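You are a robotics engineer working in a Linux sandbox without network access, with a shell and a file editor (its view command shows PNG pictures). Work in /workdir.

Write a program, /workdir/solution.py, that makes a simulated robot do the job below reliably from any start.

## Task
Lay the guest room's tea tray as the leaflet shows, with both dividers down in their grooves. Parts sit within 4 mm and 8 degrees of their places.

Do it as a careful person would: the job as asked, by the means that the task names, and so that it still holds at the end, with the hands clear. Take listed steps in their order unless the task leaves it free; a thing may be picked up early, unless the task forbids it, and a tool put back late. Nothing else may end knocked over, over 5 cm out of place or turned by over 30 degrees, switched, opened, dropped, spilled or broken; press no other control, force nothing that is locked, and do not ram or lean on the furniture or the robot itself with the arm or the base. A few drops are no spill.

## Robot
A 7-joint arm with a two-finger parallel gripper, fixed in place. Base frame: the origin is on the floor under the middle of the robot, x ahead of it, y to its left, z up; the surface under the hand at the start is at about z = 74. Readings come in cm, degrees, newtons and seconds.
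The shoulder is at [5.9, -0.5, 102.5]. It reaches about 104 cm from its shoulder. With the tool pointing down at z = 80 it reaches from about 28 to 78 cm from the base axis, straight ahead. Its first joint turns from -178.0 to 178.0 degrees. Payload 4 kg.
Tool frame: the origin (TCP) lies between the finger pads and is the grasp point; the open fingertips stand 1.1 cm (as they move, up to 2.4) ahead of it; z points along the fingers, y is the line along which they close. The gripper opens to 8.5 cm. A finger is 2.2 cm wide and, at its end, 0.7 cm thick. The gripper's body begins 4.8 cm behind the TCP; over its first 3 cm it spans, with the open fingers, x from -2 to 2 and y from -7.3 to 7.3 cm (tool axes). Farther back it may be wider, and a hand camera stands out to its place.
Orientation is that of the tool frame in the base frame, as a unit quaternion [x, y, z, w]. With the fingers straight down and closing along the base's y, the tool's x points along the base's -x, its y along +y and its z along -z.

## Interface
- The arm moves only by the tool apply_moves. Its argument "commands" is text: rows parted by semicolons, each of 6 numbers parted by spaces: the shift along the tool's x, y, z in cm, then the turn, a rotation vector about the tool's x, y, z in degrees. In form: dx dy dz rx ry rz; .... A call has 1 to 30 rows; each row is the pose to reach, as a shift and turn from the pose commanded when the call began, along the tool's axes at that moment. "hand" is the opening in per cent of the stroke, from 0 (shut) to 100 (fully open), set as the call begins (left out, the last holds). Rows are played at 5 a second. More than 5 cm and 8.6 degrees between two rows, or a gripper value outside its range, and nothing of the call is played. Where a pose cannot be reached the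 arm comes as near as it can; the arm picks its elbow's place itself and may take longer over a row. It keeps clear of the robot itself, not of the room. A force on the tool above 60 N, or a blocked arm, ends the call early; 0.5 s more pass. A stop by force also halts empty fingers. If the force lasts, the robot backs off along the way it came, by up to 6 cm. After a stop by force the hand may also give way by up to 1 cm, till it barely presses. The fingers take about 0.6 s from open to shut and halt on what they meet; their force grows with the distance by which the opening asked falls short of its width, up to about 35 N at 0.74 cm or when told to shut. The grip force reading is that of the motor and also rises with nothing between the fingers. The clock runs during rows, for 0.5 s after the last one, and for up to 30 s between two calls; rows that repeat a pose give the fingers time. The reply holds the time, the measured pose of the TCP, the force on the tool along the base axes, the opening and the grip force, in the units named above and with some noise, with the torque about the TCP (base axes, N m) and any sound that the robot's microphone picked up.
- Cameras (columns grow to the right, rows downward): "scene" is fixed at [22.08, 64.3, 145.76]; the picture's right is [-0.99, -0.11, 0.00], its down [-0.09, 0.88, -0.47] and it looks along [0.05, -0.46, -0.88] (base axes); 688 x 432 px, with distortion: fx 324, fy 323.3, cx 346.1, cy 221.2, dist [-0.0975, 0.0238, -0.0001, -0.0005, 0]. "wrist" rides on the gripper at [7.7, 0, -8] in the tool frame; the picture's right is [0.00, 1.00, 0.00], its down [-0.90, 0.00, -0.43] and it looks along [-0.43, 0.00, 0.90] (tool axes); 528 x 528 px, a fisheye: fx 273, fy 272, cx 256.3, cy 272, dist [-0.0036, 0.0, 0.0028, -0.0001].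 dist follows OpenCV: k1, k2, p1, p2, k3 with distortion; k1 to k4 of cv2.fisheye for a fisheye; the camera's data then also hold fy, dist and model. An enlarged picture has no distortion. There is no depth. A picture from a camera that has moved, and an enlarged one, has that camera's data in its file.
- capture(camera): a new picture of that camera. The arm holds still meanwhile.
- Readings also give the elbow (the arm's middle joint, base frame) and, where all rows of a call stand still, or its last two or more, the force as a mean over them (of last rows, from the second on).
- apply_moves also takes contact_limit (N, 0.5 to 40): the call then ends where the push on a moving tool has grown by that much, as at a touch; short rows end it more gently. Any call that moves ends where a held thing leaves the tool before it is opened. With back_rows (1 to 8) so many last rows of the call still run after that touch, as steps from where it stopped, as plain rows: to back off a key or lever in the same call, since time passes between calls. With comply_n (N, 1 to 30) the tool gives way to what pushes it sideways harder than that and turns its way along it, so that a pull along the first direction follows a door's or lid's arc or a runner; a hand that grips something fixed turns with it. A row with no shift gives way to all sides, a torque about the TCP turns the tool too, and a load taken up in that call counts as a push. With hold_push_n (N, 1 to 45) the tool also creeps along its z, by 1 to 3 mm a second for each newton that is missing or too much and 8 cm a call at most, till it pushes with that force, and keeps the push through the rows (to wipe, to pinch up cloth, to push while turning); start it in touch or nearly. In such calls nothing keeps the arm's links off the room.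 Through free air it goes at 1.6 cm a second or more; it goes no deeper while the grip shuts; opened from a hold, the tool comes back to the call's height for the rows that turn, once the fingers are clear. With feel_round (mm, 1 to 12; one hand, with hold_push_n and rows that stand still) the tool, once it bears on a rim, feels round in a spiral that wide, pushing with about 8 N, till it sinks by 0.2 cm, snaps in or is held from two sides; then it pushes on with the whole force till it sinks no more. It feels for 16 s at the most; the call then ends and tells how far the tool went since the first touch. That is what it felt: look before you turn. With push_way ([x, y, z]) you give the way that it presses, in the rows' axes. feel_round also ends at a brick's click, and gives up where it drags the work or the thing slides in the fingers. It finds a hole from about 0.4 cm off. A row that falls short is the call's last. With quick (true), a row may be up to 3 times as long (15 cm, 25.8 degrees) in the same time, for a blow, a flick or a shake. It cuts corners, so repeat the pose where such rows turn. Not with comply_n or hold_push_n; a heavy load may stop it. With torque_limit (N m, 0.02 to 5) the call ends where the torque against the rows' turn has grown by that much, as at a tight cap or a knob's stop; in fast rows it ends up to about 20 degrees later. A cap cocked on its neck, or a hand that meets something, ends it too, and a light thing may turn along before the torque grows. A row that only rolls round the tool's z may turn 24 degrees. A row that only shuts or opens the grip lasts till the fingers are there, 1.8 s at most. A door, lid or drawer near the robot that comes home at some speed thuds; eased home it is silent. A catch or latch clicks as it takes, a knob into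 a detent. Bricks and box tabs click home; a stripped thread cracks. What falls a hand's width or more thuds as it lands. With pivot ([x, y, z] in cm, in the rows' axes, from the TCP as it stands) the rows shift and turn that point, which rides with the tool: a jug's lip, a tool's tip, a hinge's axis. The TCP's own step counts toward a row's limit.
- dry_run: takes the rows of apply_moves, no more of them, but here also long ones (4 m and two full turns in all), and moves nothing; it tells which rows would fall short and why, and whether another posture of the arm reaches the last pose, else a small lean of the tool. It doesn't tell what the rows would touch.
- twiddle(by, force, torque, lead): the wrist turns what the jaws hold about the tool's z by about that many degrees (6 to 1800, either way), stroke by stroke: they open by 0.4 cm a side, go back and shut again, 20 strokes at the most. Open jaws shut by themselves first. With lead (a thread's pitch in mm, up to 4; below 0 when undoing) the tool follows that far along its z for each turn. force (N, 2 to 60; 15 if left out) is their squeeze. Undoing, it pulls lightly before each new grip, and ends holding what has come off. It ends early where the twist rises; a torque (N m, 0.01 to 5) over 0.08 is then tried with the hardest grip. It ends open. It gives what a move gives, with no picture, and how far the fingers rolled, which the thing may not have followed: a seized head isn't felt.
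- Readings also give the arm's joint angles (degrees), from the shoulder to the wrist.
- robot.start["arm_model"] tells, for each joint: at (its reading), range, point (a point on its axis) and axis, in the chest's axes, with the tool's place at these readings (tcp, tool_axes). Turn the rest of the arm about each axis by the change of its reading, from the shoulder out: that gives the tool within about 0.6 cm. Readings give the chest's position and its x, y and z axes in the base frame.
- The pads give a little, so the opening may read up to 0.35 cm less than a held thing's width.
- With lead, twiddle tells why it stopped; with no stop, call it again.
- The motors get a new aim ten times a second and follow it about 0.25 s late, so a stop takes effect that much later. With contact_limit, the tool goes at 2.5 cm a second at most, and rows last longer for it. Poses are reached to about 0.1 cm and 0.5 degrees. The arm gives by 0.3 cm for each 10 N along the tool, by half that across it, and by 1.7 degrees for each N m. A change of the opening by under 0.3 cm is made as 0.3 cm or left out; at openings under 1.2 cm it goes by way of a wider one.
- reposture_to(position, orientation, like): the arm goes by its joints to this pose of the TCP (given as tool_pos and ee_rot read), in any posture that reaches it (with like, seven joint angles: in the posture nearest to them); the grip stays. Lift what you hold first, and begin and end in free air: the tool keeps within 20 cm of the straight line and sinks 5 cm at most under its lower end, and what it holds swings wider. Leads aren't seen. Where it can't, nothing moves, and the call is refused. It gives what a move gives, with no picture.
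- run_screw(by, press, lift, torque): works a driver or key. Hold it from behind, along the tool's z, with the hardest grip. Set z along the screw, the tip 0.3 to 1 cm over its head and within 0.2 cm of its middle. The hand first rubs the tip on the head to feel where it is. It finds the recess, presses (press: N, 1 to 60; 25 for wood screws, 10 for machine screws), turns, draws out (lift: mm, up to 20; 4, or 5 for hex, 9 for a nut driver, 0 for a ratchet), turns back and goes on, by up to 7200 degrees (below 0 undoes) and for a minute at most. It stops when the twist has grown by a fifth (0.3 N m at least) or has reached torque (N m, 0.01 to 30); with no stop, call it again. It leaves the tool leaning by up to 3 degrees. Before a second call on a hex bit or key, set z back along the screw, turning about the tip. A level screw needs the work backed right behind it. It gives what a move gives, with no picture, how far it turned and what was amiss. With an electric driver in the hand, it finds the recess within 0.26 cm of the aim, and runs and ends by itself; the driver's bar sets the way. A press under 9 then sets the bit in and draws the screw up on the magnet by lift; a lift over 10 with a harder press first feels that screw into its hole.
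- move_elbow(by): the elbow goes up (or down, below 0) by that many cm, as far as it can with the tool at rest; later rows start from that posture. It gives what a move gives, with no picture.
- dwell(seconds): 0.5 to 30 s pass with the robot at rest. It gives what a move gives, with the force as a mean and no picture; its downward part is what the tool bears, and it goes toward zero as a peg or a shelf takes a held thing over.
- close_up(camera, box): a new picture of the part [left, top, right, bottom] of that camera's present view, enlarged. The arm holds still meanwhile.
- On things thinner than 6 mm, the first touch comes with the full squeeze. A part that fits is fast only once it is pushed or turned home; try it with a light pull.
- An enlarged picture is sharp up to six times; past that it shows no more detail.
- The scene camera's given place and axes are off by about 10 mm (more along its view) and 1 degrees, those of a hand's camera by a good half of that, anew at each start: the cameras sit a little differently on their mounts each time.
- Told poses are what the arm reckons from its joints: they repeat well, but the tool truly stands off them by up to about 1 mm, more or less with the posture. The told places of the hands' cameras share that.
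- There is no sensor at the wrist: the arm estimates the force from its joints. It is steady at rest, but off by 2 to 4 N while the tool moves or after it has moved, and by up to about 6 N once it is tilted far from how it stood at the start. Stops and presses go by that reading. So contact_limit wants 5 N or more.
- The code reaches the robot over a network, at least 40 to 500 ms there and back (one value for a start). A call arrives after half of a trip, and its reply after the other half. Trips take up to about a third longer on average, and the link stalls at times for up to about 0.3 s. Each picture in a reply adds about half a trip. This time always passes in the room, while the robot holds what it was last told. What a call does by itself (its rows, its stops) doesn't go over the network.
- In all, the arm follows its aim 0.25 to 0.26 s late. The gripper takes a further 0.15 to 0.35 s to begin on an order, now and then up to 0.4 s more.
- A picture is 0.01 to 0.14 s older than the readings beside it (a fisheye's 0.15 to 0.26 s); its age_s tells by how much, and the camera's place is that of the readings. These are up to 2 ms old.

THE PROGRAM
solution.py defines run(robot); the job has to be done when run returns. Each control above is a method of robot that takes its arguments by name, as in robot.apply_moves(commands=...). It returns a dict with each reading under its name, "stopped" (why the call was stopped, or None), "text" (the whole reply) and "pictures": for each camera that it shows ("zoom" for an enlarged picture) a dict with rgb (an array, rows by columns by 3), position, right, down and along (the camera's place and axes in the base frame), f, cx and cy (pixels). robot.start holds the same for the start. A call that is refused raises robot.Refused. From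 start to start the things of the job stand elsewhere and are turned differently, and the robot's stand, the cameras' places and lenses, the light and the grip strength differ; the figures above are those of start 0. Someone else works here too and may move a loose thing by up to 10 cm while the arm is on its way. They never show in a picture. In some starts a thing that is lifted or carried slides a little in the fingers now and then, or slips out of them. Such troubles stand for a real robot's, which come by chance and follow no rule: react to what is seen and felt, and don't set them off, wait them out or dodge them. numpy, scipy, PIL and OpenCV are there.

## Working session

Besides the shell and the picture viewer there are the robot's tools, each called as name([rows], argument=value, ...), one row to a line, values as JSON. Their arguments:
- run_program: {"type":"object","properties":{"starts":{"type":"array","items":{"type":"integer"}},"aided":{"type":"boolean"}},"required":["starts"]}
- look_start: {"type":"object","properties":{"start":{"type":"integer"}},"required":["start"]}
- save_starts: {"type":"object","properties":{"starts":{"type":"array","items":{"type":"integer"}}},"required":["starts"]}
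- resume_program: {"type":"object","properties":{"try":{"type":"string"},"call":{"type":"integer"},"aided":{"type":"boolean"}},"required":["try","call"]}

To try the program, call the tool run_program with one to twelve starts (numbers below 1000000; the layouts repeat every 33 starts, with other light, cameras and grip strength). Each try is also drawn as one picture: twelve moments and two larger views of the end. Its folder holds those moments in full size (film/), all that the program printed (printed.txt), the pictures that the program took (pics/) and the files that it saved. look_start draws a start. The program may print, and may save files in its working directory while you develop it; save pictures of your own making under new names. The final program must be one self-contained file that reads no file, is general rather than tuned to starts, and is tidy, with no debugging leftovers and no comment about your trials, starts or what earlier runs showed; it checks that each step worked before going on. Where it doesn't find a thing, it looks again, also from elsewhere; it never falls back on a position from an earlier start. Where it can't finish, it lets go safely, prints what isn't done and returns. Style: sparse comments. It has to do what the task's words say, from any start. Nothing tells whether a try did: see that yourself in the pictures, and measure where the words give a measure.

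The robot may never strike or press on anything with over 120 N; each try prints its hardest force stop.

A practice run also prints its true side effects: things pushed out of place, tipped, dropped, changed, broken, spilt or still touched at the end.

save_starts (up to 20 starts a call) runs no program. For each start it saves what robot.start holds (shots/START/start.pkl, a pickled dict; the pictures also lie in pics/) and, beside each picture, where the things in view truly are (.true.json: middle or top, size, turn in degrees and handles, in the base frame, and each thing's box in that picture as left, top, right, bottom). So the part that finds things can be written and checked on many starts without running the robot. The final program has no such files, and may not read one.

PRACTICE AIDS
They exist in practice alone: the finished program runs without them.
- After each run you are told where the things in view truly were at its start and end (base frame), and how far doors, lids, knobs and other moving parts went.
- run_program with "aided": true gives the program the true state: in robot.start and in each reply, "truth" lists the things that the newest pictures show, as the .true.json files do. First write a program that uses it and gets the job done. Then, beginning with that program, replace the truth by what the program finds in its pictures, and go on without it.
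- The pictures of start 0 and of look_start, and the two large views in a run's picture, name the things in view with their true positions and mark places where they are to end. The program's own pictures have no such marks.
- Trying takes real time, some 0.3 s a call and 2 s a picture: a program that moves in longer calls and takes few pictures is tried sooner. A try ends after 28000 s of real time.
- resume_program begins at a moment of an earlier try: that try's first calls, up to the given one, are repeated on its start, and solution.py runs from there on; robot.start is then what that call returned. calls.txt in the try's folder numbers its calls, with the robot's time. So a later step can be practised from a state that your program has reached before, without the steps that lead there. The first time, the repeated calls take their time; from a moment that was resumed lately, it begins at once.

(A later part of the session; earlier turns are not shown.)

```bash
cd /workdir; cat dev/p4_*.py dev/p6_*.py
```

```text
# ---------------------------------------------------------------- the arm

OPEN = 8.5
UPPER_ARM, FOREARM, WRIST_TO_TCP = 42.1, 31.4, 31.
REACH = 72.3
HOUSINGS = [Solid((0, 0, -23), (8, 8, 26.4), 4), Solid((8.1, 0, -9.5), (3.4, 2.8, 3.2)),
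            Solid((-4, 0, -10), (2.4, 4, 3.7)), Solid((5.7, 0, -14.8), (4.6, 9.2, 2.8))]


class Trouble(Exception):
    """A step did not work; the part has to be looked for and tried again."""


def tip_ahead(opening):
    return np.sqrt(5.715 ** 2 - (opening / 2 - .49) ** 2) - 3.25


def finger_solids(opening):
    def link(a, b, width):
        way = np.subtract(b, a)
        return Solid((0, *np.add(a, b) / 2), (width, 1.3, norm(way) + 1), R=rot('x', -np.degrees(np.arctan2(*way))))

    half, tip = opening / 2, tip_ahead(opening)
    finger = [Solid((0, half + .375, tip - 1.9), (2.2, .75, 3.8)), Solid((0, half + .65, tip - 2.3), (1.5, 1.3, 3.4)),
              Solid((0, half + 1.55, tip - 5), (2.8, 3.1, 2)),
              link((5.5 + .17 * half, -7 - .4 * half), (half + 2.5, tip - 5.1), 2.8),
              link((1.3, -7.7), (half + .8, tip - 4.7), 3.9)]
    return finger + [s.at(pose(R=rot('z', 180))) for s in finger] + [Solid((0, 0, -7.4), (4, 7, 5.2))]


@functools.lru_cache(None)
def hand_points(opening):
    return np.vstack([s.surface(1.1) for s in finger_solids(opening)[:2] + finger_solids(opening)[5:7]]
                     + [s.surface(2) for s in finger_solids(opening) + HOUSINGS[1:]] + [HOUSINGS[0].surface(3.5)])


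def heading_and_lean(T):
    """Splits a tool's orientation into a heading about the upright and a lean that follows it."""
    z, w = Rotation.from_matrix(T[:3, :3] @ DOWN).as_quat()[2:]
    heading = 2 * np.degrees(np.arctan2(z, w))
    return heading, turn_of(T[:3, :3] @ DOWN @ rot('z', -heading))


def backed(T, distance):
    return T @ pose(-distance * UP)


class Arm:
    def __init__(self, robot):
        self.robot, self.reading = robot, robot.start
        joints = robot.start['arm_model']['point']
        self.shoulder = np.array([*joints[0][:2], joints[1][2]]) + robot.start['chest position']
        self.lens = robot.start['pictures']['wrist']
        self.camera = inv(self.pose) @ camera_pose(self.lens)
        self.mount, self.fell_short = pose(), False

    @property
    def pose(self):
        return pose(self.reading['tool_pos'], Rotation.from_quat(self.reading['ee_rot']).as_matrix())

    @property
    def opening(self):
        return self.reading['opening']

    @property
    def squeezes(self):
        return self.reading['gripper_force'] > 1.5 and self.opening > .05

    def bearing(self, point):
        return np.degrees(np.arctan2(*(point - self.shoulder)[1::-1]))

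    def wrist(self, T):
        return T[:3, 3] - WRIST_TO_TCP * T[:3, 2]

    def twist(self, T):
        """About what the last joint reads at this pose."""
        return wrap(heading_and_lean(T)[0] - self.bearing(self.wrist(T)))

    def posture(self, T):
        """The joint angles that reach this pose with the elbow on top."""
        way = self.wrist(T) - self.shoulder
        span, bearing = norm(way), self.bearing(self.wrist(T))
        sides = np.array([UPPER_ARM, FOREARM])
        bends = np.degrees(np.arccos(np.clip((span ** 2 + sides ** 2 - sides[::-1] ** 2) / (2 * span * sides), -1, 1)))
        upper, fore = angle_between(way, UP) + bends * [-1, 1]
        hand = (rot('z', bearing) @ rot('y', fore)).T @ T[:3, :3]
        roll, spin = np.degrees(np.arctan2([hand[1, 2], hand[2, 1]], [hand[0, 2], -hand[2, 0]]))
        return np.array([bearing, upper, 0, fore - upper, -roll, angle_between(hand[:, 2], UP), wrap(180 - spin)])

    def reaches(self, T, limit=REACH):
        """Whether the arm gets there without stretching straight or flipping its wrist."""
        way = self.wrist(T) - self.shoulder
        if not 28 < norm(way) < limit or norm(way[:2]) < 18:
            return False
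        roll, bend = self.posture(T)[4:6]
        return bend < 112 and np.cos(np.radians(roll)) * np.sin(np.radians(bend)) > .15

    def eased(self, T, limit=REACH):
        """The pose, leaned about the TCP as far as it takes to reach it."""
        way = (T[:3, 3] - self.shoulder) * [1, 1, 0]
        axis = np.cross(unit(way), UP) * np.sign(norm(way) - 45)
        leaned = (nudged(T, np.r_[NONE, angle * axis]) for angle in range(60))
        return next((G for G in leaned if self.reaches(G, limit)), T)

    def way_to(self, goal, pace=4.4):
        """Poses on the straight line to the goal, turning the way that the last joint allows."""
        here = self.pose
        (first, lean), (_, last_lean) = heading_and_lean(here), heading_and_lean(goal)
        wound = self.bearing(self.wrist(here)) + self.reading['joint angles'][6]
        first, last = wound + wrap(first - wound), self.bearing(self.wrist(goal)) + self.twist(goal)
        turning = np.hypot(last - first, norm(last_lean - lean)) + min(abs(last - first), norm(last_lean - lean)) / 2
        count = int(max(norm(goal[:3, 3] - here[:3, 3]) / pace, turning / min(8, 3 * pace))) + 1
        return [pose(here[:3, 3] + t * (goal[:3, 3] - here[:3, 3]),
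                     turn(lean + t * (last_lean - lean)) @ rot('z', first + t * (last - first)) @ DOWN)
                for t in np.arange(1, count + 1) / count]

    def follow(self, poses, pace=4.5, **options):
        """Moves through the poses by at most pace a row. Gives why the arm stopped early, if it did."""
        dense = [self.pose]
        for goal in poses:
            last = dense[-1]
            step = np.r_[goal[:3, 3] - last[:3, 3], turn_of(goal[:3, :3] @ last[:3, :3].T)]
            count = int(max(norm(step[:3]) / pace, norm(step[3:]) / 8.1)) + 1
            dense += [nudged(last, step * k / count) for k in range(1, count + 1)]
        dense = dense[1:]
        while dense:
            rows = [inv(self.pose) @ T for T in dense[:29]]
            text = '; '.join(' '.join(f'{v:.3f}' for v in (*T[:3, 3], *turn_of(T[:3, :3]))) for T in rows + rows[-1:])
            try:
                self.reading = self.robot.apply_moves(commands=text, **options)
            except self.robot.Refused as refusal:
                raise Trouble(f'a move was refused: {refusal}')
            self.fell_short |= 'out of reach' in self.reading['text']
            if self.reading['stopped']:
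                return self.reading['stopped']
            dense = dense[29:]
        return None

    def is_at(self, T):
        return norm(self.pose[:3, 3] - T[:3, 3]) < .55

    def untangle(self):
        """After falling short, or with its shoulder or wrist flipped, the arm takes up its usual posture, high up."""
        joints = self.reading['joint angles']
        if self.fell_short or joints[1] < -15 or joints[5] < 0:
            R = rot('z', self.bearing(self.pose[:3, 3]))
            high = pose(self.shoulder + R @ [42, 0, 8], R @ DOWN)
            self.follow([raised(self.pose, max(high[2, 3] - self.pose[2, 3] - 15, 0)), pose(high[:3, 3], self.pose[:3, :3])])
            with contextlib.suppress(self.robot.Refused):
                self.reading = self.robot.reposture_to(
                    position=high[:3, 3].tolist(), orientation=Rotation.from_matrix(high[:3, :3]).as_quat().tolist(),
                    like=self.posture(high).tolist())
            self.fell_short = False

    def grip(self, opening):
        hand = float(np.clip(100 * opening / OPEN, 0, 100))
        for _ in range(2):
            self.reading = self.robot.apply_moves(commands='0 0 0 0 0 0', hand=round(hand, 1))
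            if not self.reading['stopped']:
                break

    def look(self, centre, radius):
        """An enlarged picture of what lies within the radius of a point."""
        seen = apply(inv(self.pose @ self.camera @ self.mount), centre)
        pixel = self.lens['f'] * np.arctan2(norm(seen[:2]), seen[2]) * unit(seen[:2]) + [self.lens['cx'], self.lens['cy']]
        half = max(self.lens['f'] * np.arctan(radius / norm(seen)), 44)
        size = np.array(self.lens['rgb'].shape[1::-1])
        pixel = np.clip(pixel, half, size - half)
        reply = self.robot.close_up(camera='wrist', box=[int(v) for v in (*(pixel - half), *(pixel + half))])
        view = View(reply['pictures']['zoom'], [s.at(self.pose) for s in finger_solids(self.opening)])
        view.pose = view.told @ self.mount
        return view


# ---------------------------------------------------------------- planning grasps and routes

GAP, TIGHT_GAP = .9, .45
STEEPEST, HOVER = 62, 5.5
# How far a part may slide down in the fingers on its way without touching anything.
SAG = 2.4

Transfer = collections.namedtuple('Transfer', 'cost grasp gap goal', defaults=[np.inf, None, None, None])


class Grasp:
    """The tool's pose in a part's frame."""

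    def __init__(self, shape, hold, y, z):
        x = np.cross(y, z)
        self.shape, self.width, self.cost = shape, hold.width, hold.cost
        self.pose = pose(hold.point + hold.aside * x + (hold.bite - tip_ahead(hold.width)) * z, np.stack([x, y, z], 1))

    def opening(self, gap):
        return round(min(self.width + 2 * gap, OPEN), 1)

    def tips(self):
        """Points on the ends of the fingers, in the part's frame."""
        across = np.outer((-1, 1), self.width / 2 + np.array([.3, .75])).ravel()
        return apply(self.pose, grid((-1.1, 0, 1.1), across, [tip_ahead(self.width)]))

    def fits(self):
        return clearance(apply(self.pose, hand_points(self.opening(TIGHT_GAP))), self.shape.solids) > .25


@functools.lru_cache(None)
def grasps(shape):
    return [Grasp(shape, hold, y, z) for hold in shape.holds for y in (hold.axis, -hold.axis)
            for z in turn(np.outer(np.arange(0, 360, 7.5), hold.axis)) @ (-UP if abs(hold.axis[2]) < .5 else ALONG)]


def fall(tips, limit, solids):
    """How far above their goal the fingertips have to stop to stay clear; inf if that is over the limit."""
    return next((height for height in spread(0, limit, .05) if clearance(tips + height * UP, solids) > .22), np.inf)


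class Planner:
    def __init__(self, arm, room):
        self.arm, self.room, self.failed = arm, room, []

    def failure(self, tool, message):
        """The trouble met at a pose of the tool; other poses are preferred from now on."""
        self.failed.append(tool)
        return Trouble(message)

    def cost_at(self, T, grasp, gap, floors, things):
        """How awkward it is to take or leave a part with the tool at this pose; inf where it cannot be done."""
        arm, twist = self.arm, max(abs(self.arm.twist(T)), abs(self.arm.posture(T)[6]))
        if twist > 150 or not all(map(arm.reaches, (T, raised(T, grasp.shape.rise + 1), backed(T, HOVER)))):
            return np.inf
        opened = hand_points(grasp.opening(gap))
        points = apply(T, np.vstack([opened, hand_points(grasp.width)]))
        above = clearance(points, floors)
        if above < .03 or clearance(points, things) < .15:
            return np.inf
        room = clearance(np.vstack([apply(backed(T, back), opened) for back in (1, 4.5, 8)]), things)
        if room < .25:
            return np.inf
        failures = sum(norm((T - F)[:2, 3]) < 2.5 and norm((T - F)[:3, :3]).max() < .35 for F in self.failed)
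        glancing = max(angle_between((T @ arm.camera)[:3, 2], -UP) - 55, 0)
        return 40 * max(1.2 - room, 0) + 100 * max(.2 - above, 0) + .2 * max(twist - 100, 0) + 120 * failures + 2 * glancing

    def transfer(self, part, start, goals):
        """The easiest way to bring a part from a pose to one of the goals."""
        shape, options = part.shape, grasps(part.shape)
        floors, things = self.room.floors(), self.room.things(part)
        ways, tips = np.array([grasp.pose[:3, 2] for grasp in options]), np.array([grasp.tips for grasp in options])
        known = {}

        def rough_costs(T, among, sink):
            leans = np.degrees(np.arccos(np.clip(-ways @ T[2, :3], -1, 1)))
            ok = among & (leans < STEEPEST)
            for solid in near(floors + things, T[:3, 3], 7):
                ok[ok] = solid.distance(apply(raised(T, sink), tips[ok])).min(1) > .03
            return np.where(ok, .5 * leans + .01 * leans ** 2, np.inf)

        def cost_at(T, grasp, gap):
            key = (T.round(2) + 0).tobytes(), grasp.width, gap
            if key not in known:
                known[key] = self.cost_at(T, grasp, gap, floors, near(things, T[:3, 3], 35))
            return known[key]

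        costs = rough_costs(start, True, 0) + [grasp.cost for grasp in options]
        costs = costs + [rough_costs(goal, costs < np.inf, shape.sink) for goal in goals]
        best = Transfer()
        for g, k in zip(*np.unravel_index(costs.argsort(None), costs.shape)):
            if costs[g, k] >= best.cost:
                break
            grasp, first, last = options[k], start @ options[k].pose, goals[g] @ options[k].pose
            cost, gap = min((cost_at(first, grasp, GAP), GAP), (cost_at(first, grasp, TIGHT_GAP) + 12, TIGHT_GAP))
            cost += costs[g, k]
            if cost < best.cost and grasp.fits:
                height = fall(apply(goals[g], tips[k]), shape.sink, near(floors + things, last[:3, 3], 7))
                if height < np.inf:
                    cost += cost_at(raised(last, height), grasp, shape.slack)
                    cost += .04 * abs(self.arm.twist(last) - self.arm.twist(first))
                    best = Transfer(cost, grasp, gap, goals[g]) if cost < best.cost else best
        return best

    def into(self, part, start, slot):
        return self.transfer(part, start, [self.room.goal(slot) @ pose(R=R) for R in part.shape.alike])

    def stopover(self, part, slot):
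        """A transfer to a free spot from where the part is easier to lay."""
        shape, best = part.shape, Transfer()
        spots = self.room.free_spots(self.arm.shoulder, part)
        for R, span in shape.rests:
            for spot, heading in itertools.product(spots, range(0, span, 45)):
                T = resting(shape, rot('z', heading) @ R, spot, TOP)
                first = self.transfer(part, part.pose, [T @ pose(R=alike) for alike in shape.alike])
                if first.cost < best.cost:
                    cost = first.cost + self.rest_of_way(part, T, slot)
                    best = first._replace(cost=cost) if cost < best.cost else best
            if best.cost < 350:
                break
        return best

    def rest_of_way(self, part, T, slot):
        """What it costs to lay a part from a free spot, at once or after it has been set upright there."""
        cost = self.into(part, T, slot).cost
        if cost == np.inf and T[2, :3] @ part.shape.rests[0][0][2] < .9:
            upright = [resting(part.shape, rot('z', a) @ part.shape.rests[0][0], T[:3, 3], TOP) for a in range(0, 360, 60)]
            cost = 200 + self.transfer(part, T, upright).cost
        return min(cost, 900)

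    def route(self, goal, load=None):
        """Poses that lead to the goal: a load goes low over what is known, the empty hand over everything."""
        arm = self.arm
        points, solids = hand_points(round(arm.opening, 1)), self.room.floors() + self.room.things()
        if load is None:
            solids = [Solid(TOP * UP, (400, 400, 18.6))] + [s for s in solids if s.pose[2, 3] + s.half[2] > TOP + 9]
        pace, margin = 4.4 if load is None else 2.2, 1.1
        poses = [arm.pose] + arm.way_to(goal, pace)

        def moving(T):
            return apply(T, points) if load is None else np.vstack([apply(T, points), apply(T, load) - (SAG - margin) * UP])

        def height(T):
            around = near(solids, T[:3, 3], 25)
            lifts = (lift for lift in np.arange(0, 20, .4) if clearance(moving(arm.eased(raised(T, lift))), around) > margin)
            return T[2, 3] + next(lifts, 20)

        heights = np.array([height(T) for T in poses])
        apart = np.abs(np.subtract.outer(range(len(poses)), range(len(poses))))
        heights = (heights - (.7 * pace) * np.maximum(apart - 1, 0)).max(1)
        free = min(heights[0] - poses[0][2, 3], 6)
        return ([raised(poses[0], free)] * int(free > .1 and arm.reaches(raised(poses[0], free)))
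                + [arm.eased(raised(T, z - T[2, 3])) for T, z in zip(poses, heights)] + [goal])
```

```bash
cd /workdir; cat dev/p5_*.py
```

```text
# ---------------------------------------------------------------- what is known of the room

TABLE = 74.
TOP = TABLE + Board.size[2]
# Grades of the credit that pictures give to a pose.
DOUBTFUL, SURE, CERTAIN = .55, 1.1, 1.19
TRAY_SHAPE, BOARD, RACK, LEAFLET = Tray(), Board(), Rack(), Leaflet()
DIVIDER, POT, BISCUIT, CUP = Divider(), Pot(), Biscuit(), Cup()
TEA, COFFEE, SUGAR = Carton('tea carton', GREEN), Carton('coffee carton', BROWN), Carton('sugar carton', YELLOW)


def resting(shape, R, point, floor):
    return pose([*point[:2], floor - (shape.hull @ R[2]).min()], R)


class Slot:
    """A part's place in the tray's frame. Depth is how far it sinks below the rim around it."""

    def __init__(self, name, shape, x, y, floor, rim, heading=0):
        self.name, self.shape, self.depth = name, shape, rim - floor
        self.pose = resting(shape, rot('z', heading), (x, y), floor)

    def holds(self, T):
        off = T[:3, 3] - self.pose[:3, 3]
        play = .4 if self.shape is DIVIDER else .26
        return norm(off[:2]) < play and abs(off[2]) < .33 and offset(self.shape, T, self.pose)[1] < 4.5


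# In the leaflet's order.
SLOTS = [Slot('left divider', DIVIDER, -2.6, 5.8, 2, 5), Slot('right divider', DIVIDER, 2.6, 5.8, 2, 5),
         Slot('tea carton', TEA, -5.2, 5.8, 2, 7), Slot('coffee carton', COFFEE, 0, 5.8, 2, 7),
         Slot('sugar carton', SUGAR, 5.2, 5.8, 2, 7),
         Slot('left milk pot', POT, -12.4, 5.8, .8, 1.5), Slot('right milk pot', POT, 12.4, 5.8, .8, 1.5),
         Slot('left biscuit carton', BISCUIT, -2.4, -5, 1, 1.5, 90),
         Slot('right biscuit carton', BISCUIT, 2.4, -5, 1, 1.5, 90),
         Slot('left cup', CUP, -9.8, -4.8, 1.1, 1.5, 180), Slot('right cup', CUP, 9.8, -4.8, 1.1, 1.5)]


class Part:
    """Its pose is None while it is held or lost. Views are the close pictures of it as it lies."""

    def __init__(self, shape):
        self.shape, self.pose, self.last_seen, self.slot, self.views = shape, None, None, None, []

    def lose(self, point=None):
        self.last_seen = self.pose[:3, 3] if point is None else point
        self.pose, self.slot, self.views = None, None, []


class Room:
    """The poses of the things; for the leaflet, all those in which it may stand."""

    def __init__(self):
        self.tray = self.board = self.rack = None
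        self.leaflet = []
        self.parts = [Part(slot.shape) for slot in SLOTS]

    def floors(self):
        floors = [Solid((0, 0, TABLE - 5), (400, 400, 10))]
        for shape, T in ((BOARD, self.board), (TRAY_SHAPE, self.tray), (RACK, self.rack)):
            floors += placed(shape.solids[:2], T) if T is not None else []
        return floors

    def part_solids(self, but=None):
        return [s for p in self.parts if p is not but and p.pose is not None for s in placed(p.shape.solids, p.pose)]

    def things(self, but=None):
        """What stands up from the floors."""
        walls = [] if self.tray is None else placed(TRAY_SHAPE.solids[2:], self.tray)
        return walls + [LEAFLET.solids[0].at(T) for T in self.leaflet] + self.part_solids(but)

    def hiding(self, point, but=None):
        return near(self.floors()[2:] + placed(TRAY_SHAPE.solids[2:], self.tray) + self.part_solids(but), point, 13)

    def floors_at(self, point, doubt=1.2):
        """The heights on which a thing at about this point may lie."""
        around = np.vstack([NONE, doubt * circle(1, 1)]) + point * [1, 1, 0]
        tops = [(s.pose[2, 3] + s.half[2], s) for s in self.floors()]
        return set(np.max([np.where(s.distance(around + top * UP) < .01, top, 0) for top, s in tops], 0))

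    def goal(self, slot):
        return self.tray @ slot.pose

    def seats(self, shape):
        """The grooves and wells that take a thing of this shape."""
        rack = [self.rack @ pose((x, 0, 3.1)) for x in (-1.8, 1.8) if self.rack is not None and shape is DIVIDER]
        return rack + [self.goal(slot) for slot in SLOTS if type(slot.shape) is type(shape)]

    def known(self):
        things = [(TRAY_SHAPE, self.tray), (RACK, self.rack)] + [(part.shape, part.pose) for part in self.parts]
        return [(shape, T) for shape, T in things if T is not None]

    def on_tray(self, part):
        return (np.abs(apply(inv(self.tray), part.pose[:3, 3])) < np.array(TRAY_SHAPE.size) / 2)[:2].all()

    def loose(self, shape):
        return [p for p in self.parts if p.shape is shape and p.slot is None and p.pose is not None]

    def loose_near(self, part):
        """The part itself and its loose neighbours, the nearest first."""
        apart = {p: norm((p.pose - part.pose)[:2, 3]) for p in self.parts if p.slot is None and p.pose is not None}
        return sorted((p for p in apart if apart[p] < 13), key=apart.get)

    def missing(self):
        return [slot for slot in SLOTS if all(part.slot is not slot for part in self.parts)]

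    def free_spots(self, shoulder, but):
        """The emptiest places on the board that are easy to reach."""
        spots = apply(self.board, grid(spread(-33, 33, 2), spread(-11, 11, 2), [1.]))
        room = np.min([solid.distance(spots) for solid in self.floors()[2:] + self.things(but)], 0)
        score = np.minimum(room, 11) - .12 * np.abs(norm((spots - shoulder)[:, :2]) - 52)
        return peaks(np.where(room > 5, score + 10, 0), spots, 2, 20)


class Eyes:
    """Finds the tray and the parts with the hand's camera, and keeps the room up to date."""

    def __init__(self, arm, room, planner):
        self.arm, self.room, self.planner = arm, room, planner
        self.refuted = []

    def view(self, centre, side, height, radius, ahead=1., lean=0):
        """Looks at a point from above, with the camera turned by side from straight outward."""
        for lean in range(lean, 50, 4):
            R = rot('z', self.arm.bearing(centre)) @ rot('y', -lean) @ rot('z', side) @ DOWN
            goal = pose(centre - R @ [ahead, 0, height], R)
            if self.arm.reaches(goal, REACH - 2):
                break
        self.arm.untangle()
        self.arm.follow(self.planner.route(goal))
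        return self.look(centre, radius)

    def look(self, centre, radius):
        view = self.arm.look(centre, radius)
        if self.room.board is None:
            view.balance()
        else:
            points = apply(self.room.board, grid(spread(-38, 38, 1.5), spread(-16, 16, 1.5), [0.]))
            view.balance(points[view.shows(points, self.room.floors()[2:] + self.room.things())])
        return view

    def sides(self):
        """Two sides to look from, the nearer first."""
        first = 90 if self.arm.reading['joint angles'][6] > 0 else -90
        return first, -first

    def spot_tray(self, view, centre):
        for hint in tray_hints(view, centre):
            start = sweep([view], TRAY_SHAPE, pose(hint), 360, [])[0]
            T = fit_pose([view], TRAY_SHAPE, start, (), (1.5, 1.2, 1, .7, .5, .4), (2, 2, 2, .1, .1, 5))
            if edge_support([view], TRAY_SHAPE, T)[0] > .45:
                return pose([*T[:2, 3], TOP], rot('z', turn_of(T[:3, :3])[2]))
        return None

    def tray_guesses(self):
        here = self.arm.pose[:3, 3] * [1, 1, 0] + TOP * UP
        yield self.spot_tray(self.look(apply(self.arm.pose, (4, 0, 30)), 45), here)
        for swing in (0, 30, -30, 60, -60, 90, -90):
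            centre = self.arm.shoulder * [1, 1, 0] + rot('z', self.arm.bearing(here) + swing) @ [52, 0, TOP]
            yield self.spot_tray(self.view(centre, 90, 36, 36, 6), centre)

    def set_up(self):
        """Finds the tray, calibrates the camera on it, and finds the leaflet, the board, the rack and the parts."""
        room = self.room
        for guess in self.tray_guesses():
            if guess is None:
                continue
            views = [self.view(apply(guess, UP), side, height, 15, ahead, lean) for side, height, ahead, lean
                     in ((135, 24, 5, 0), (45, 15, 3, 0), (0, 24, 5, 20), (-45, 20, 7, 0), (-135, 16, 4, 0))]
            mount, tray = calibrate(views, TRAY_SHAPE, guess)
            if edge_support(views, TRAY_SHAPE, tray)[0] > .58:
                break
        else:
            raise Trouble('the tray was not found')
        self.arm.mount, room.tray, room.board = mount, tray, tray @ pose((0, -2.5, 0))
        self.find_leaflet()
        wide = self.overview(-90)
        self.arm.mount, room.tray = calibrate(views + wide, TRAY_SHAPE, tray)
        room.board = fit_pose(wide, BOARD, room.board, room.floors()[2:], (3, 2, 1.2, .7, .4), (3, 3, .01, .01, .01, 3))
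        self.search_all(wide)

    def find_leaflet(self):
        """Measures where the leaflet stands. As long as that fails, it has all the space behind the tray."""
        room = self.room
        room.leaflet = [room.board @ pose((x, 23.5, TABLE - TOP), rot('z', heading))
                        for x, heading in grid(spread(-12, 12, 6), (-10, 0, 10))]
        for side, lean in ((0, 44), (60, 32), (-60, 32)):
            views = [self.view(apply(room.board, (0, 31, 12)), side, 30, 30, 3, lean)]
            fits = [fit_pose(views, LEAFLET, T, (), (4, 3, 2, 1.5, 1, .6, .4), (6, 6, .01, .01, .01, 10)) for T in room.leaflet]
            best = best_of(rated(views, LEAFLET, T) for T in fits)
            if best.score > .7:
                room.leaflet = [best.pose]
                break

    def overview(self, side):
        centres = list(apply(self.room.board, [(x, 0, 2) for x in (-31, 0, 31)]))
        if norm(centres[0] - self.arm.pose[:3, 3]) > norm(centres[2] - self.arm.pose[:3, 3]):
            centres.reverse()
        return [self.view(centre, side, 27, 22, 2) for centre in centres]

    def lost(self):
        return [part for part in self.room.parts if part.pose is None]

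    def search_all(self, views):
        """Searches the whole board, from more sides while something is missing. What is plain to see goes first."""
        centre = self.room.board[:3, 3]
        for side, least in ((None, SURE), (90, SURE), (0, DOUBTFUL)):
            if side is not None:
                views = views + self.overview(side)
            if self.room.rack is None:
                self.room.rack = self.search(RACK, views, centre, 45)
            for part in self.lost():
                part.pose = self.search(part.shape, views, centre, 54, SURE, thorough=False)
            for part in self.lost():
                part.pose = self.search(part.shape, views, centre, 54, least)
            if not self.lost():
                break

    def find_lost(self, needed):
        """Looks for newly lost parts where they were last seen, then everywhere; so too for a needed shape."""
        fresh = [part for part in self.lost() if part.last_seen is not None]
        for part in fresh:
            centre, part.last_seen, first = part.last_seen, None, self.sides()[0]
            ground = np.array([*centre[:2], TOP + 2])
            views = [self.view(ground, side, max(21, centre[2] - TOP + 9), 17, -1) for side in (1.3 * first, 0, -1.3 * first)]
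            self.follow_tray(views)
            if part.shape is DIVIDER:
                self.follow_rack(views, centre)
            part.pose = self.search(part.shape, views, centre, 17)
            part.views = views if part.pose is not None else []
        if any(part.pose is None for part in fresh) or not self.room.loose(needed):
            views = self.overview(-90)
            self.follow_tray(views)
            self.search_all(views)

    def likely(self, points):
        """How likely a part that is looked for lies at each point."""
        points = points * [1, 1, 0] + (TOP + .5) * UP
        floors = self.room.floors()
        weight = np.clip(1 - floors[1].distance(points) / 20, 0, 1)
        for solid in floors[2:]:
            weight *= np.where(solid.distance(points) < 1.5, .5, 1)
        for solid in self.room.part_solids():
            weight *= solid.distance(points * [1, 1, 0] + solid.pose[2, 3] * UP) > .5
        return weight

    def search(self, shape, views, centre, radius, least=DOUBTFUL, thorough=True):
        """The pose of a thing of this shape that is not yet accounted for, or None."""
        best, found = least, None
        for showing, guesses in self.guesses(shape, views, centre, radius, thorough):
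            for T in guesses:
                hiding = self.room.hiding(T[:3, 3])
                T = self.settle(shape, showing, T, hiding)
                score = self.credit(shape, showing, T, hiding)
                if score > best:
                    best, found = score, true_to_handle(showing, shape, T, hiding)
            if best > CERTAIN:
                break
        return found

    def credit(self, shape, views, T, hiding):
        """How well the views bear out a pose; nothing where a thing could not lie so."""
        room = self.room
        edges, colours = edge_support(views, shape, T, hiding)[0], colour_support(views, shape, T, hiding)
        score = edges + .5 * min(colours, .7)
        middle = T[None, :3, 3]
        if score < .9 or colours < .25 or clearance(middle, room.part_solids()) < .3 or clearance(middle, room.floors()[4:]) < .05:
            return 0
        hull = apply(T, shape.hull)
        if clearance(hull, room.floors() + room.things()) > .9 or clearance(hull, room.floors()[:4]) < -.9:
            return 0
        mimics_rack = shape is DIVIDER and abs(T[2, 0]) > .9 and clearance(middle, room.floors()[4:]) < .8
        refuted = sum(other is shape and np.dot(offset(shape, T, wrong), (12, 1)) < 15 for other, wrong in self.refuted)
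        return score - .25 * (mimics_rack + refuted)

    def guesses(self, shape, views, centre, radius, thorough):
        """Batches of poses to check, with the views that show them: seated, upright and, if thorough, fallen."""
        room = self.room
        lifts = (0, .7, 1.4, 2.1, 2.8) if shape is DIVIDER else [0]
        yield views, [raised(seat, lift) for seat in room.seats(shape) for lift in lifts]
        for view in views:
            view.discount(room.known())
        ground = np.array([*centre[:2], TOP])
        places = hints(views, shape, ground, radius, self.likely)
        spots = bright_spots(views, ground, radius, self.likely) if thorough and WHITE in shape.paint else []
        places += [spot for spot in spots if all(norm((spot - place)[:2]) > 1.5 for place in places)]
        for (R, span), hint in itertools.product(shape.rests if thorough else shape.rests[:1], places):
            showing = [view for view in views if view.shows(hint[None])[0]]
            for floor in room.floors_at(hint, 2) if showing else ():
                yield showing, sweep(showing, shape, resting(shape, R, hint, floor), span, room.hiding(hint))
        for hint in places[:2] + [centre] + places[2:4] if thorough and shape is not RACK else ():
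            showing = [view for view in views if view.shows(hint[None])[0]]
            if len(showing) > 1:
                half = max(hint[2] - TOP, 9) / 2
                middle = np.array([*hint[:2], TOP + half])
                solids = room.floors()[:2] + room.hiding(middle)
                yield showing, tumble(showing, shape, middle, np.array([3.5, 3.5, half]), solids)

    def settle(self, shape, views, start, hiding):
        """Fits a thing that lies about. Where it sits in a seat or lies level, it is set exactly so.

        Where it fits poorly beside a step, it may be tilted over that step.
        """
        def fit(start, spreads=None):
            reaches = (.4, .3, .2, .15) if spreads else (.6, .5, .4, .3, .2, .15)
            T = fit_pose(views, shape, start, hiding, reaches, spreads or (1, 1, .4, 7, 7, 10))
            return rated(views, shape, T, hiding, 0 if spreads else -.05)

        room, fits = self.room, [fit(start)]
        T = fits[0].pose
        R, point = T[:3, :3], T[:3, 3]
        exact = [(resting(shape, turn(np.degrees(np.cross(R @ level[2], UP))) @ R, point, floor), (1, 1, .01, .01, .01, 10))
                 for level in shape.levels for floor in room.floors_at(point, .8) if R[2] @ level[2] > .99]
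        if shape is DIVIDER:
            exact += [(seat @ pose(R=A), (.05, .05, .02, .2, .2, .3)) for seat in room.seats(shape) for A in shape.alike]
        fits += [fit(G, spreads) for G, spreads in exact
                 if norm(G[:3, 3] - point) < 1.1 and norm(turn_of(G[:3, :3] @ R.T)) < 9]
        floors = room.floors_at(point, 2)
        if len(floors) > 1 and shape is not DIVIDER and .5 < best_of(fits).score < .8:
            tilts = turn(20 * circle(1, np.pi / 2) @ room.board[:3, :3].T)
            fits += [fit(resting(shape, tilt @ R, point, min(floors))) for tilt in tilts]
        return best_of(fits).pose

    def refit(self, part, view, keep=True):
        """Renews a part's pose with one more view. The part is lost where that view does not confirm it."""
        hiding = self.room.hiding(part.pose[:3, 3], part)
        views = part.views + [view]
        T = true_to_handle(views, part.shape, self.settle(part.shape, views, part.pose, hiding), hiding)
        support, count = edge_support([view], part.shape, T, hiding)
        if support < .5 * count / (count + 5):
            self.refuted.append((part.shape, part.pose))
            part.lose()
        else:
            part.pose, part.views = T, (part.views + [view] * keep)[-4:]
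        return part.pose is not None

    def check_around(self, wanted):
        """Makes sure that the wanted part, the loose parts near it and the tray still lie where they were."""
        view = self.view(wanted.pose[:3, 3], self.sides()[0], 21, 17)
        self.follow_tray([view])
        lost = self.lost()
        for part in self.room.parts:
            if part.pose is not None and part.slot is None:
                points = apply(part.pose, part.shape.hull)
                if view.shows(points, self.room.hiding(part.pose[:3, 3], part)).mean() > .75:
                    self.refit(part, view, part is wanted)
        if self.lost() != lost:
            raise Trouble('something has been moved')

    def tell_ends(self, part):
        """Looks at a fallen cup from both ends, since its mouth and its base are alike from above."""
        centre, hiding = part.pose[:3, 3], self.room.hiding(part.pose[:3, 3], part)
        side = np.degrees(np.arctan2(part.pose[1, 2], part.pose[0, 2])) - self.arm.bearing(centre)
        self.arm.grip(OPEN)
        views = [self.view(centre, np.clip(wrap(side + half), -140, 140), 12, 8, -9) for half in (0, 180)]
        fits = [self.settle(CUP, views, part.pose @ pose(R=rot('x', half)), hiding) for half in (0, 180)]
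        part.pose = best_of(rated(views, CUP, T, hiding) for T in fits).pose
        part.views = part.views + views

    def follow_rack(self, views, centre):
        """Finds the rack again if the views show that it is no longer where it was."""
        room, before = self.room, self.room.rack
        if before is not None and any(view.shows(before[None, :3, 3])[0] for view in views):
            if colour_support(views, RACK, before, room.part_solids()) < .55:
                room.rack = None
                found = self.search(RACK, views, centre, 17)
                room.rack = before if found is None else found

    def tray_in(self, views, held=(), reaches=(.4, .3, .2, .15)):
        """The tray's pose as these views show it, or None where they show that it is not there.

        Past a held part it is measured from the hand, which may stand off a little in any way.
        """
        hiding = self.room.part_solids() + list(held)
        freedom = ((.1, .1, .1, .3, .3, .3), self.arm.pose) if held else ((.3, .3, .01, .01, .01, .4), None)
        T = fit_pose(views, TRAY_SHAPE, self.room.tray, hiding, reaches, *freedom)
        support, count = edge_support(views, TRAY_SHAPE, T, hiding)
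        return self.room.tray if count < 45 else T if support > .35 else None

    def follow_tray(self, views):
        """Finds the tray again if the views show that it was moved; the parts on it went along."""
        room = self.room
        tray = self.tray_in(views, reaches=(.8, .5, .3, .2))
        if tray is not None and norm(tray[:3, 3] - room.tray[:3, 3]) < .45:
            return
        views = [self.view(apply(room.tray, UP), side, 28, 26, 3) for side in self.sides()]
        guesses = (self.spot_tray(view, room.tray[:3, 3]) for view in views)
        guess = next((guess for guess in guesses if guess is not None), room.tray)
        tray = fit_pose(views, TRAY_SHAPE, guess, (), (.8, .5, .3, .2), (1, 1, .01, .01, .01, 3))
        if edge_support(views, TRAY_SHAPE, tray)[0] < .35:
            raise Trouble('the tray was not found again')
        for part in room.parts:
            if part.slot is not None:
                part.pose = tray @ inv(room.tray) @ part.pose
        room.tray = tray

    def inspect(self, part, slot):
        """Measures a part against its slot from two sides, and counts it as laid where it sits well."""
        room, shape, goal = self.room, part.shape, self.room.goal(slot)
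        side = np.clip(self.arm.twist(self.arm.pose), -100, 100)
        views = [self.view(goal[:3, 3], s, 14, 8, -2.5) for s in (side, side - np.copysign(110, side))]
        hiding = room.hiding(goal[:3, 3], part)
        goal = min((goal @ pose(R=R) for R in shape.alike), key=lambda T: norm((T - part.pose).ravel()))
        fits, free, level = [], (.3, .3, .3, 5, 5, 5), (.3, .3, .002, .02, .02, 5)
        for start, spreads in ((part.pose, free), (goal, free), (goal, level)):
            T = fit_pose(views, shape, start, hiding, (.5, .4, .3, .2, .15, .1), spreads)
            support, count = edge_support(views, shape, T, hiding)
            fits.append((support + 6 * (spreads is level) / (count + 5), support, T))
        _, support, T = max(fits, key=lambda fit: fit[0])
        part.pose = true_to_handle(views, shape, T, hiding)
        tray = self.tray_in(views)
        if support > .55 and tray is not None and slot.holds(inv(tray) @ part.pose):
            part.slot = slot
        elif support > .7:
            part.slot, part.views = None, views
        else:
            part.lose()

    def review(self):
        """Looks over the laid tray, and inspects again whatever does not seem to sit as it did."""
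        room = self.room
        views = [self.view(apply(room.tray, (x, 0, 4)), side, 19, 13) for x, side in ((-7, 70), (0, 0), (7, -70))]
        self.follow_tray(views)
        tray = self.tray_in(views)
        for part in room.parts:
            if part.slot is not None:
                hiding = room.hiding(part.pose[:3, 3], part)
                T = fit_pose(views, part.shape, part.pose, hiding, (.4, .3, .2, .15), (.3, .3, .05, 1, 1, 5))
                if tray is None or edge_support(views, part.shape, T, hiding)[0] < .45 or not part.slot.holds(inv(tray) @ T):
                    self.inspect(part, part.slot)
```

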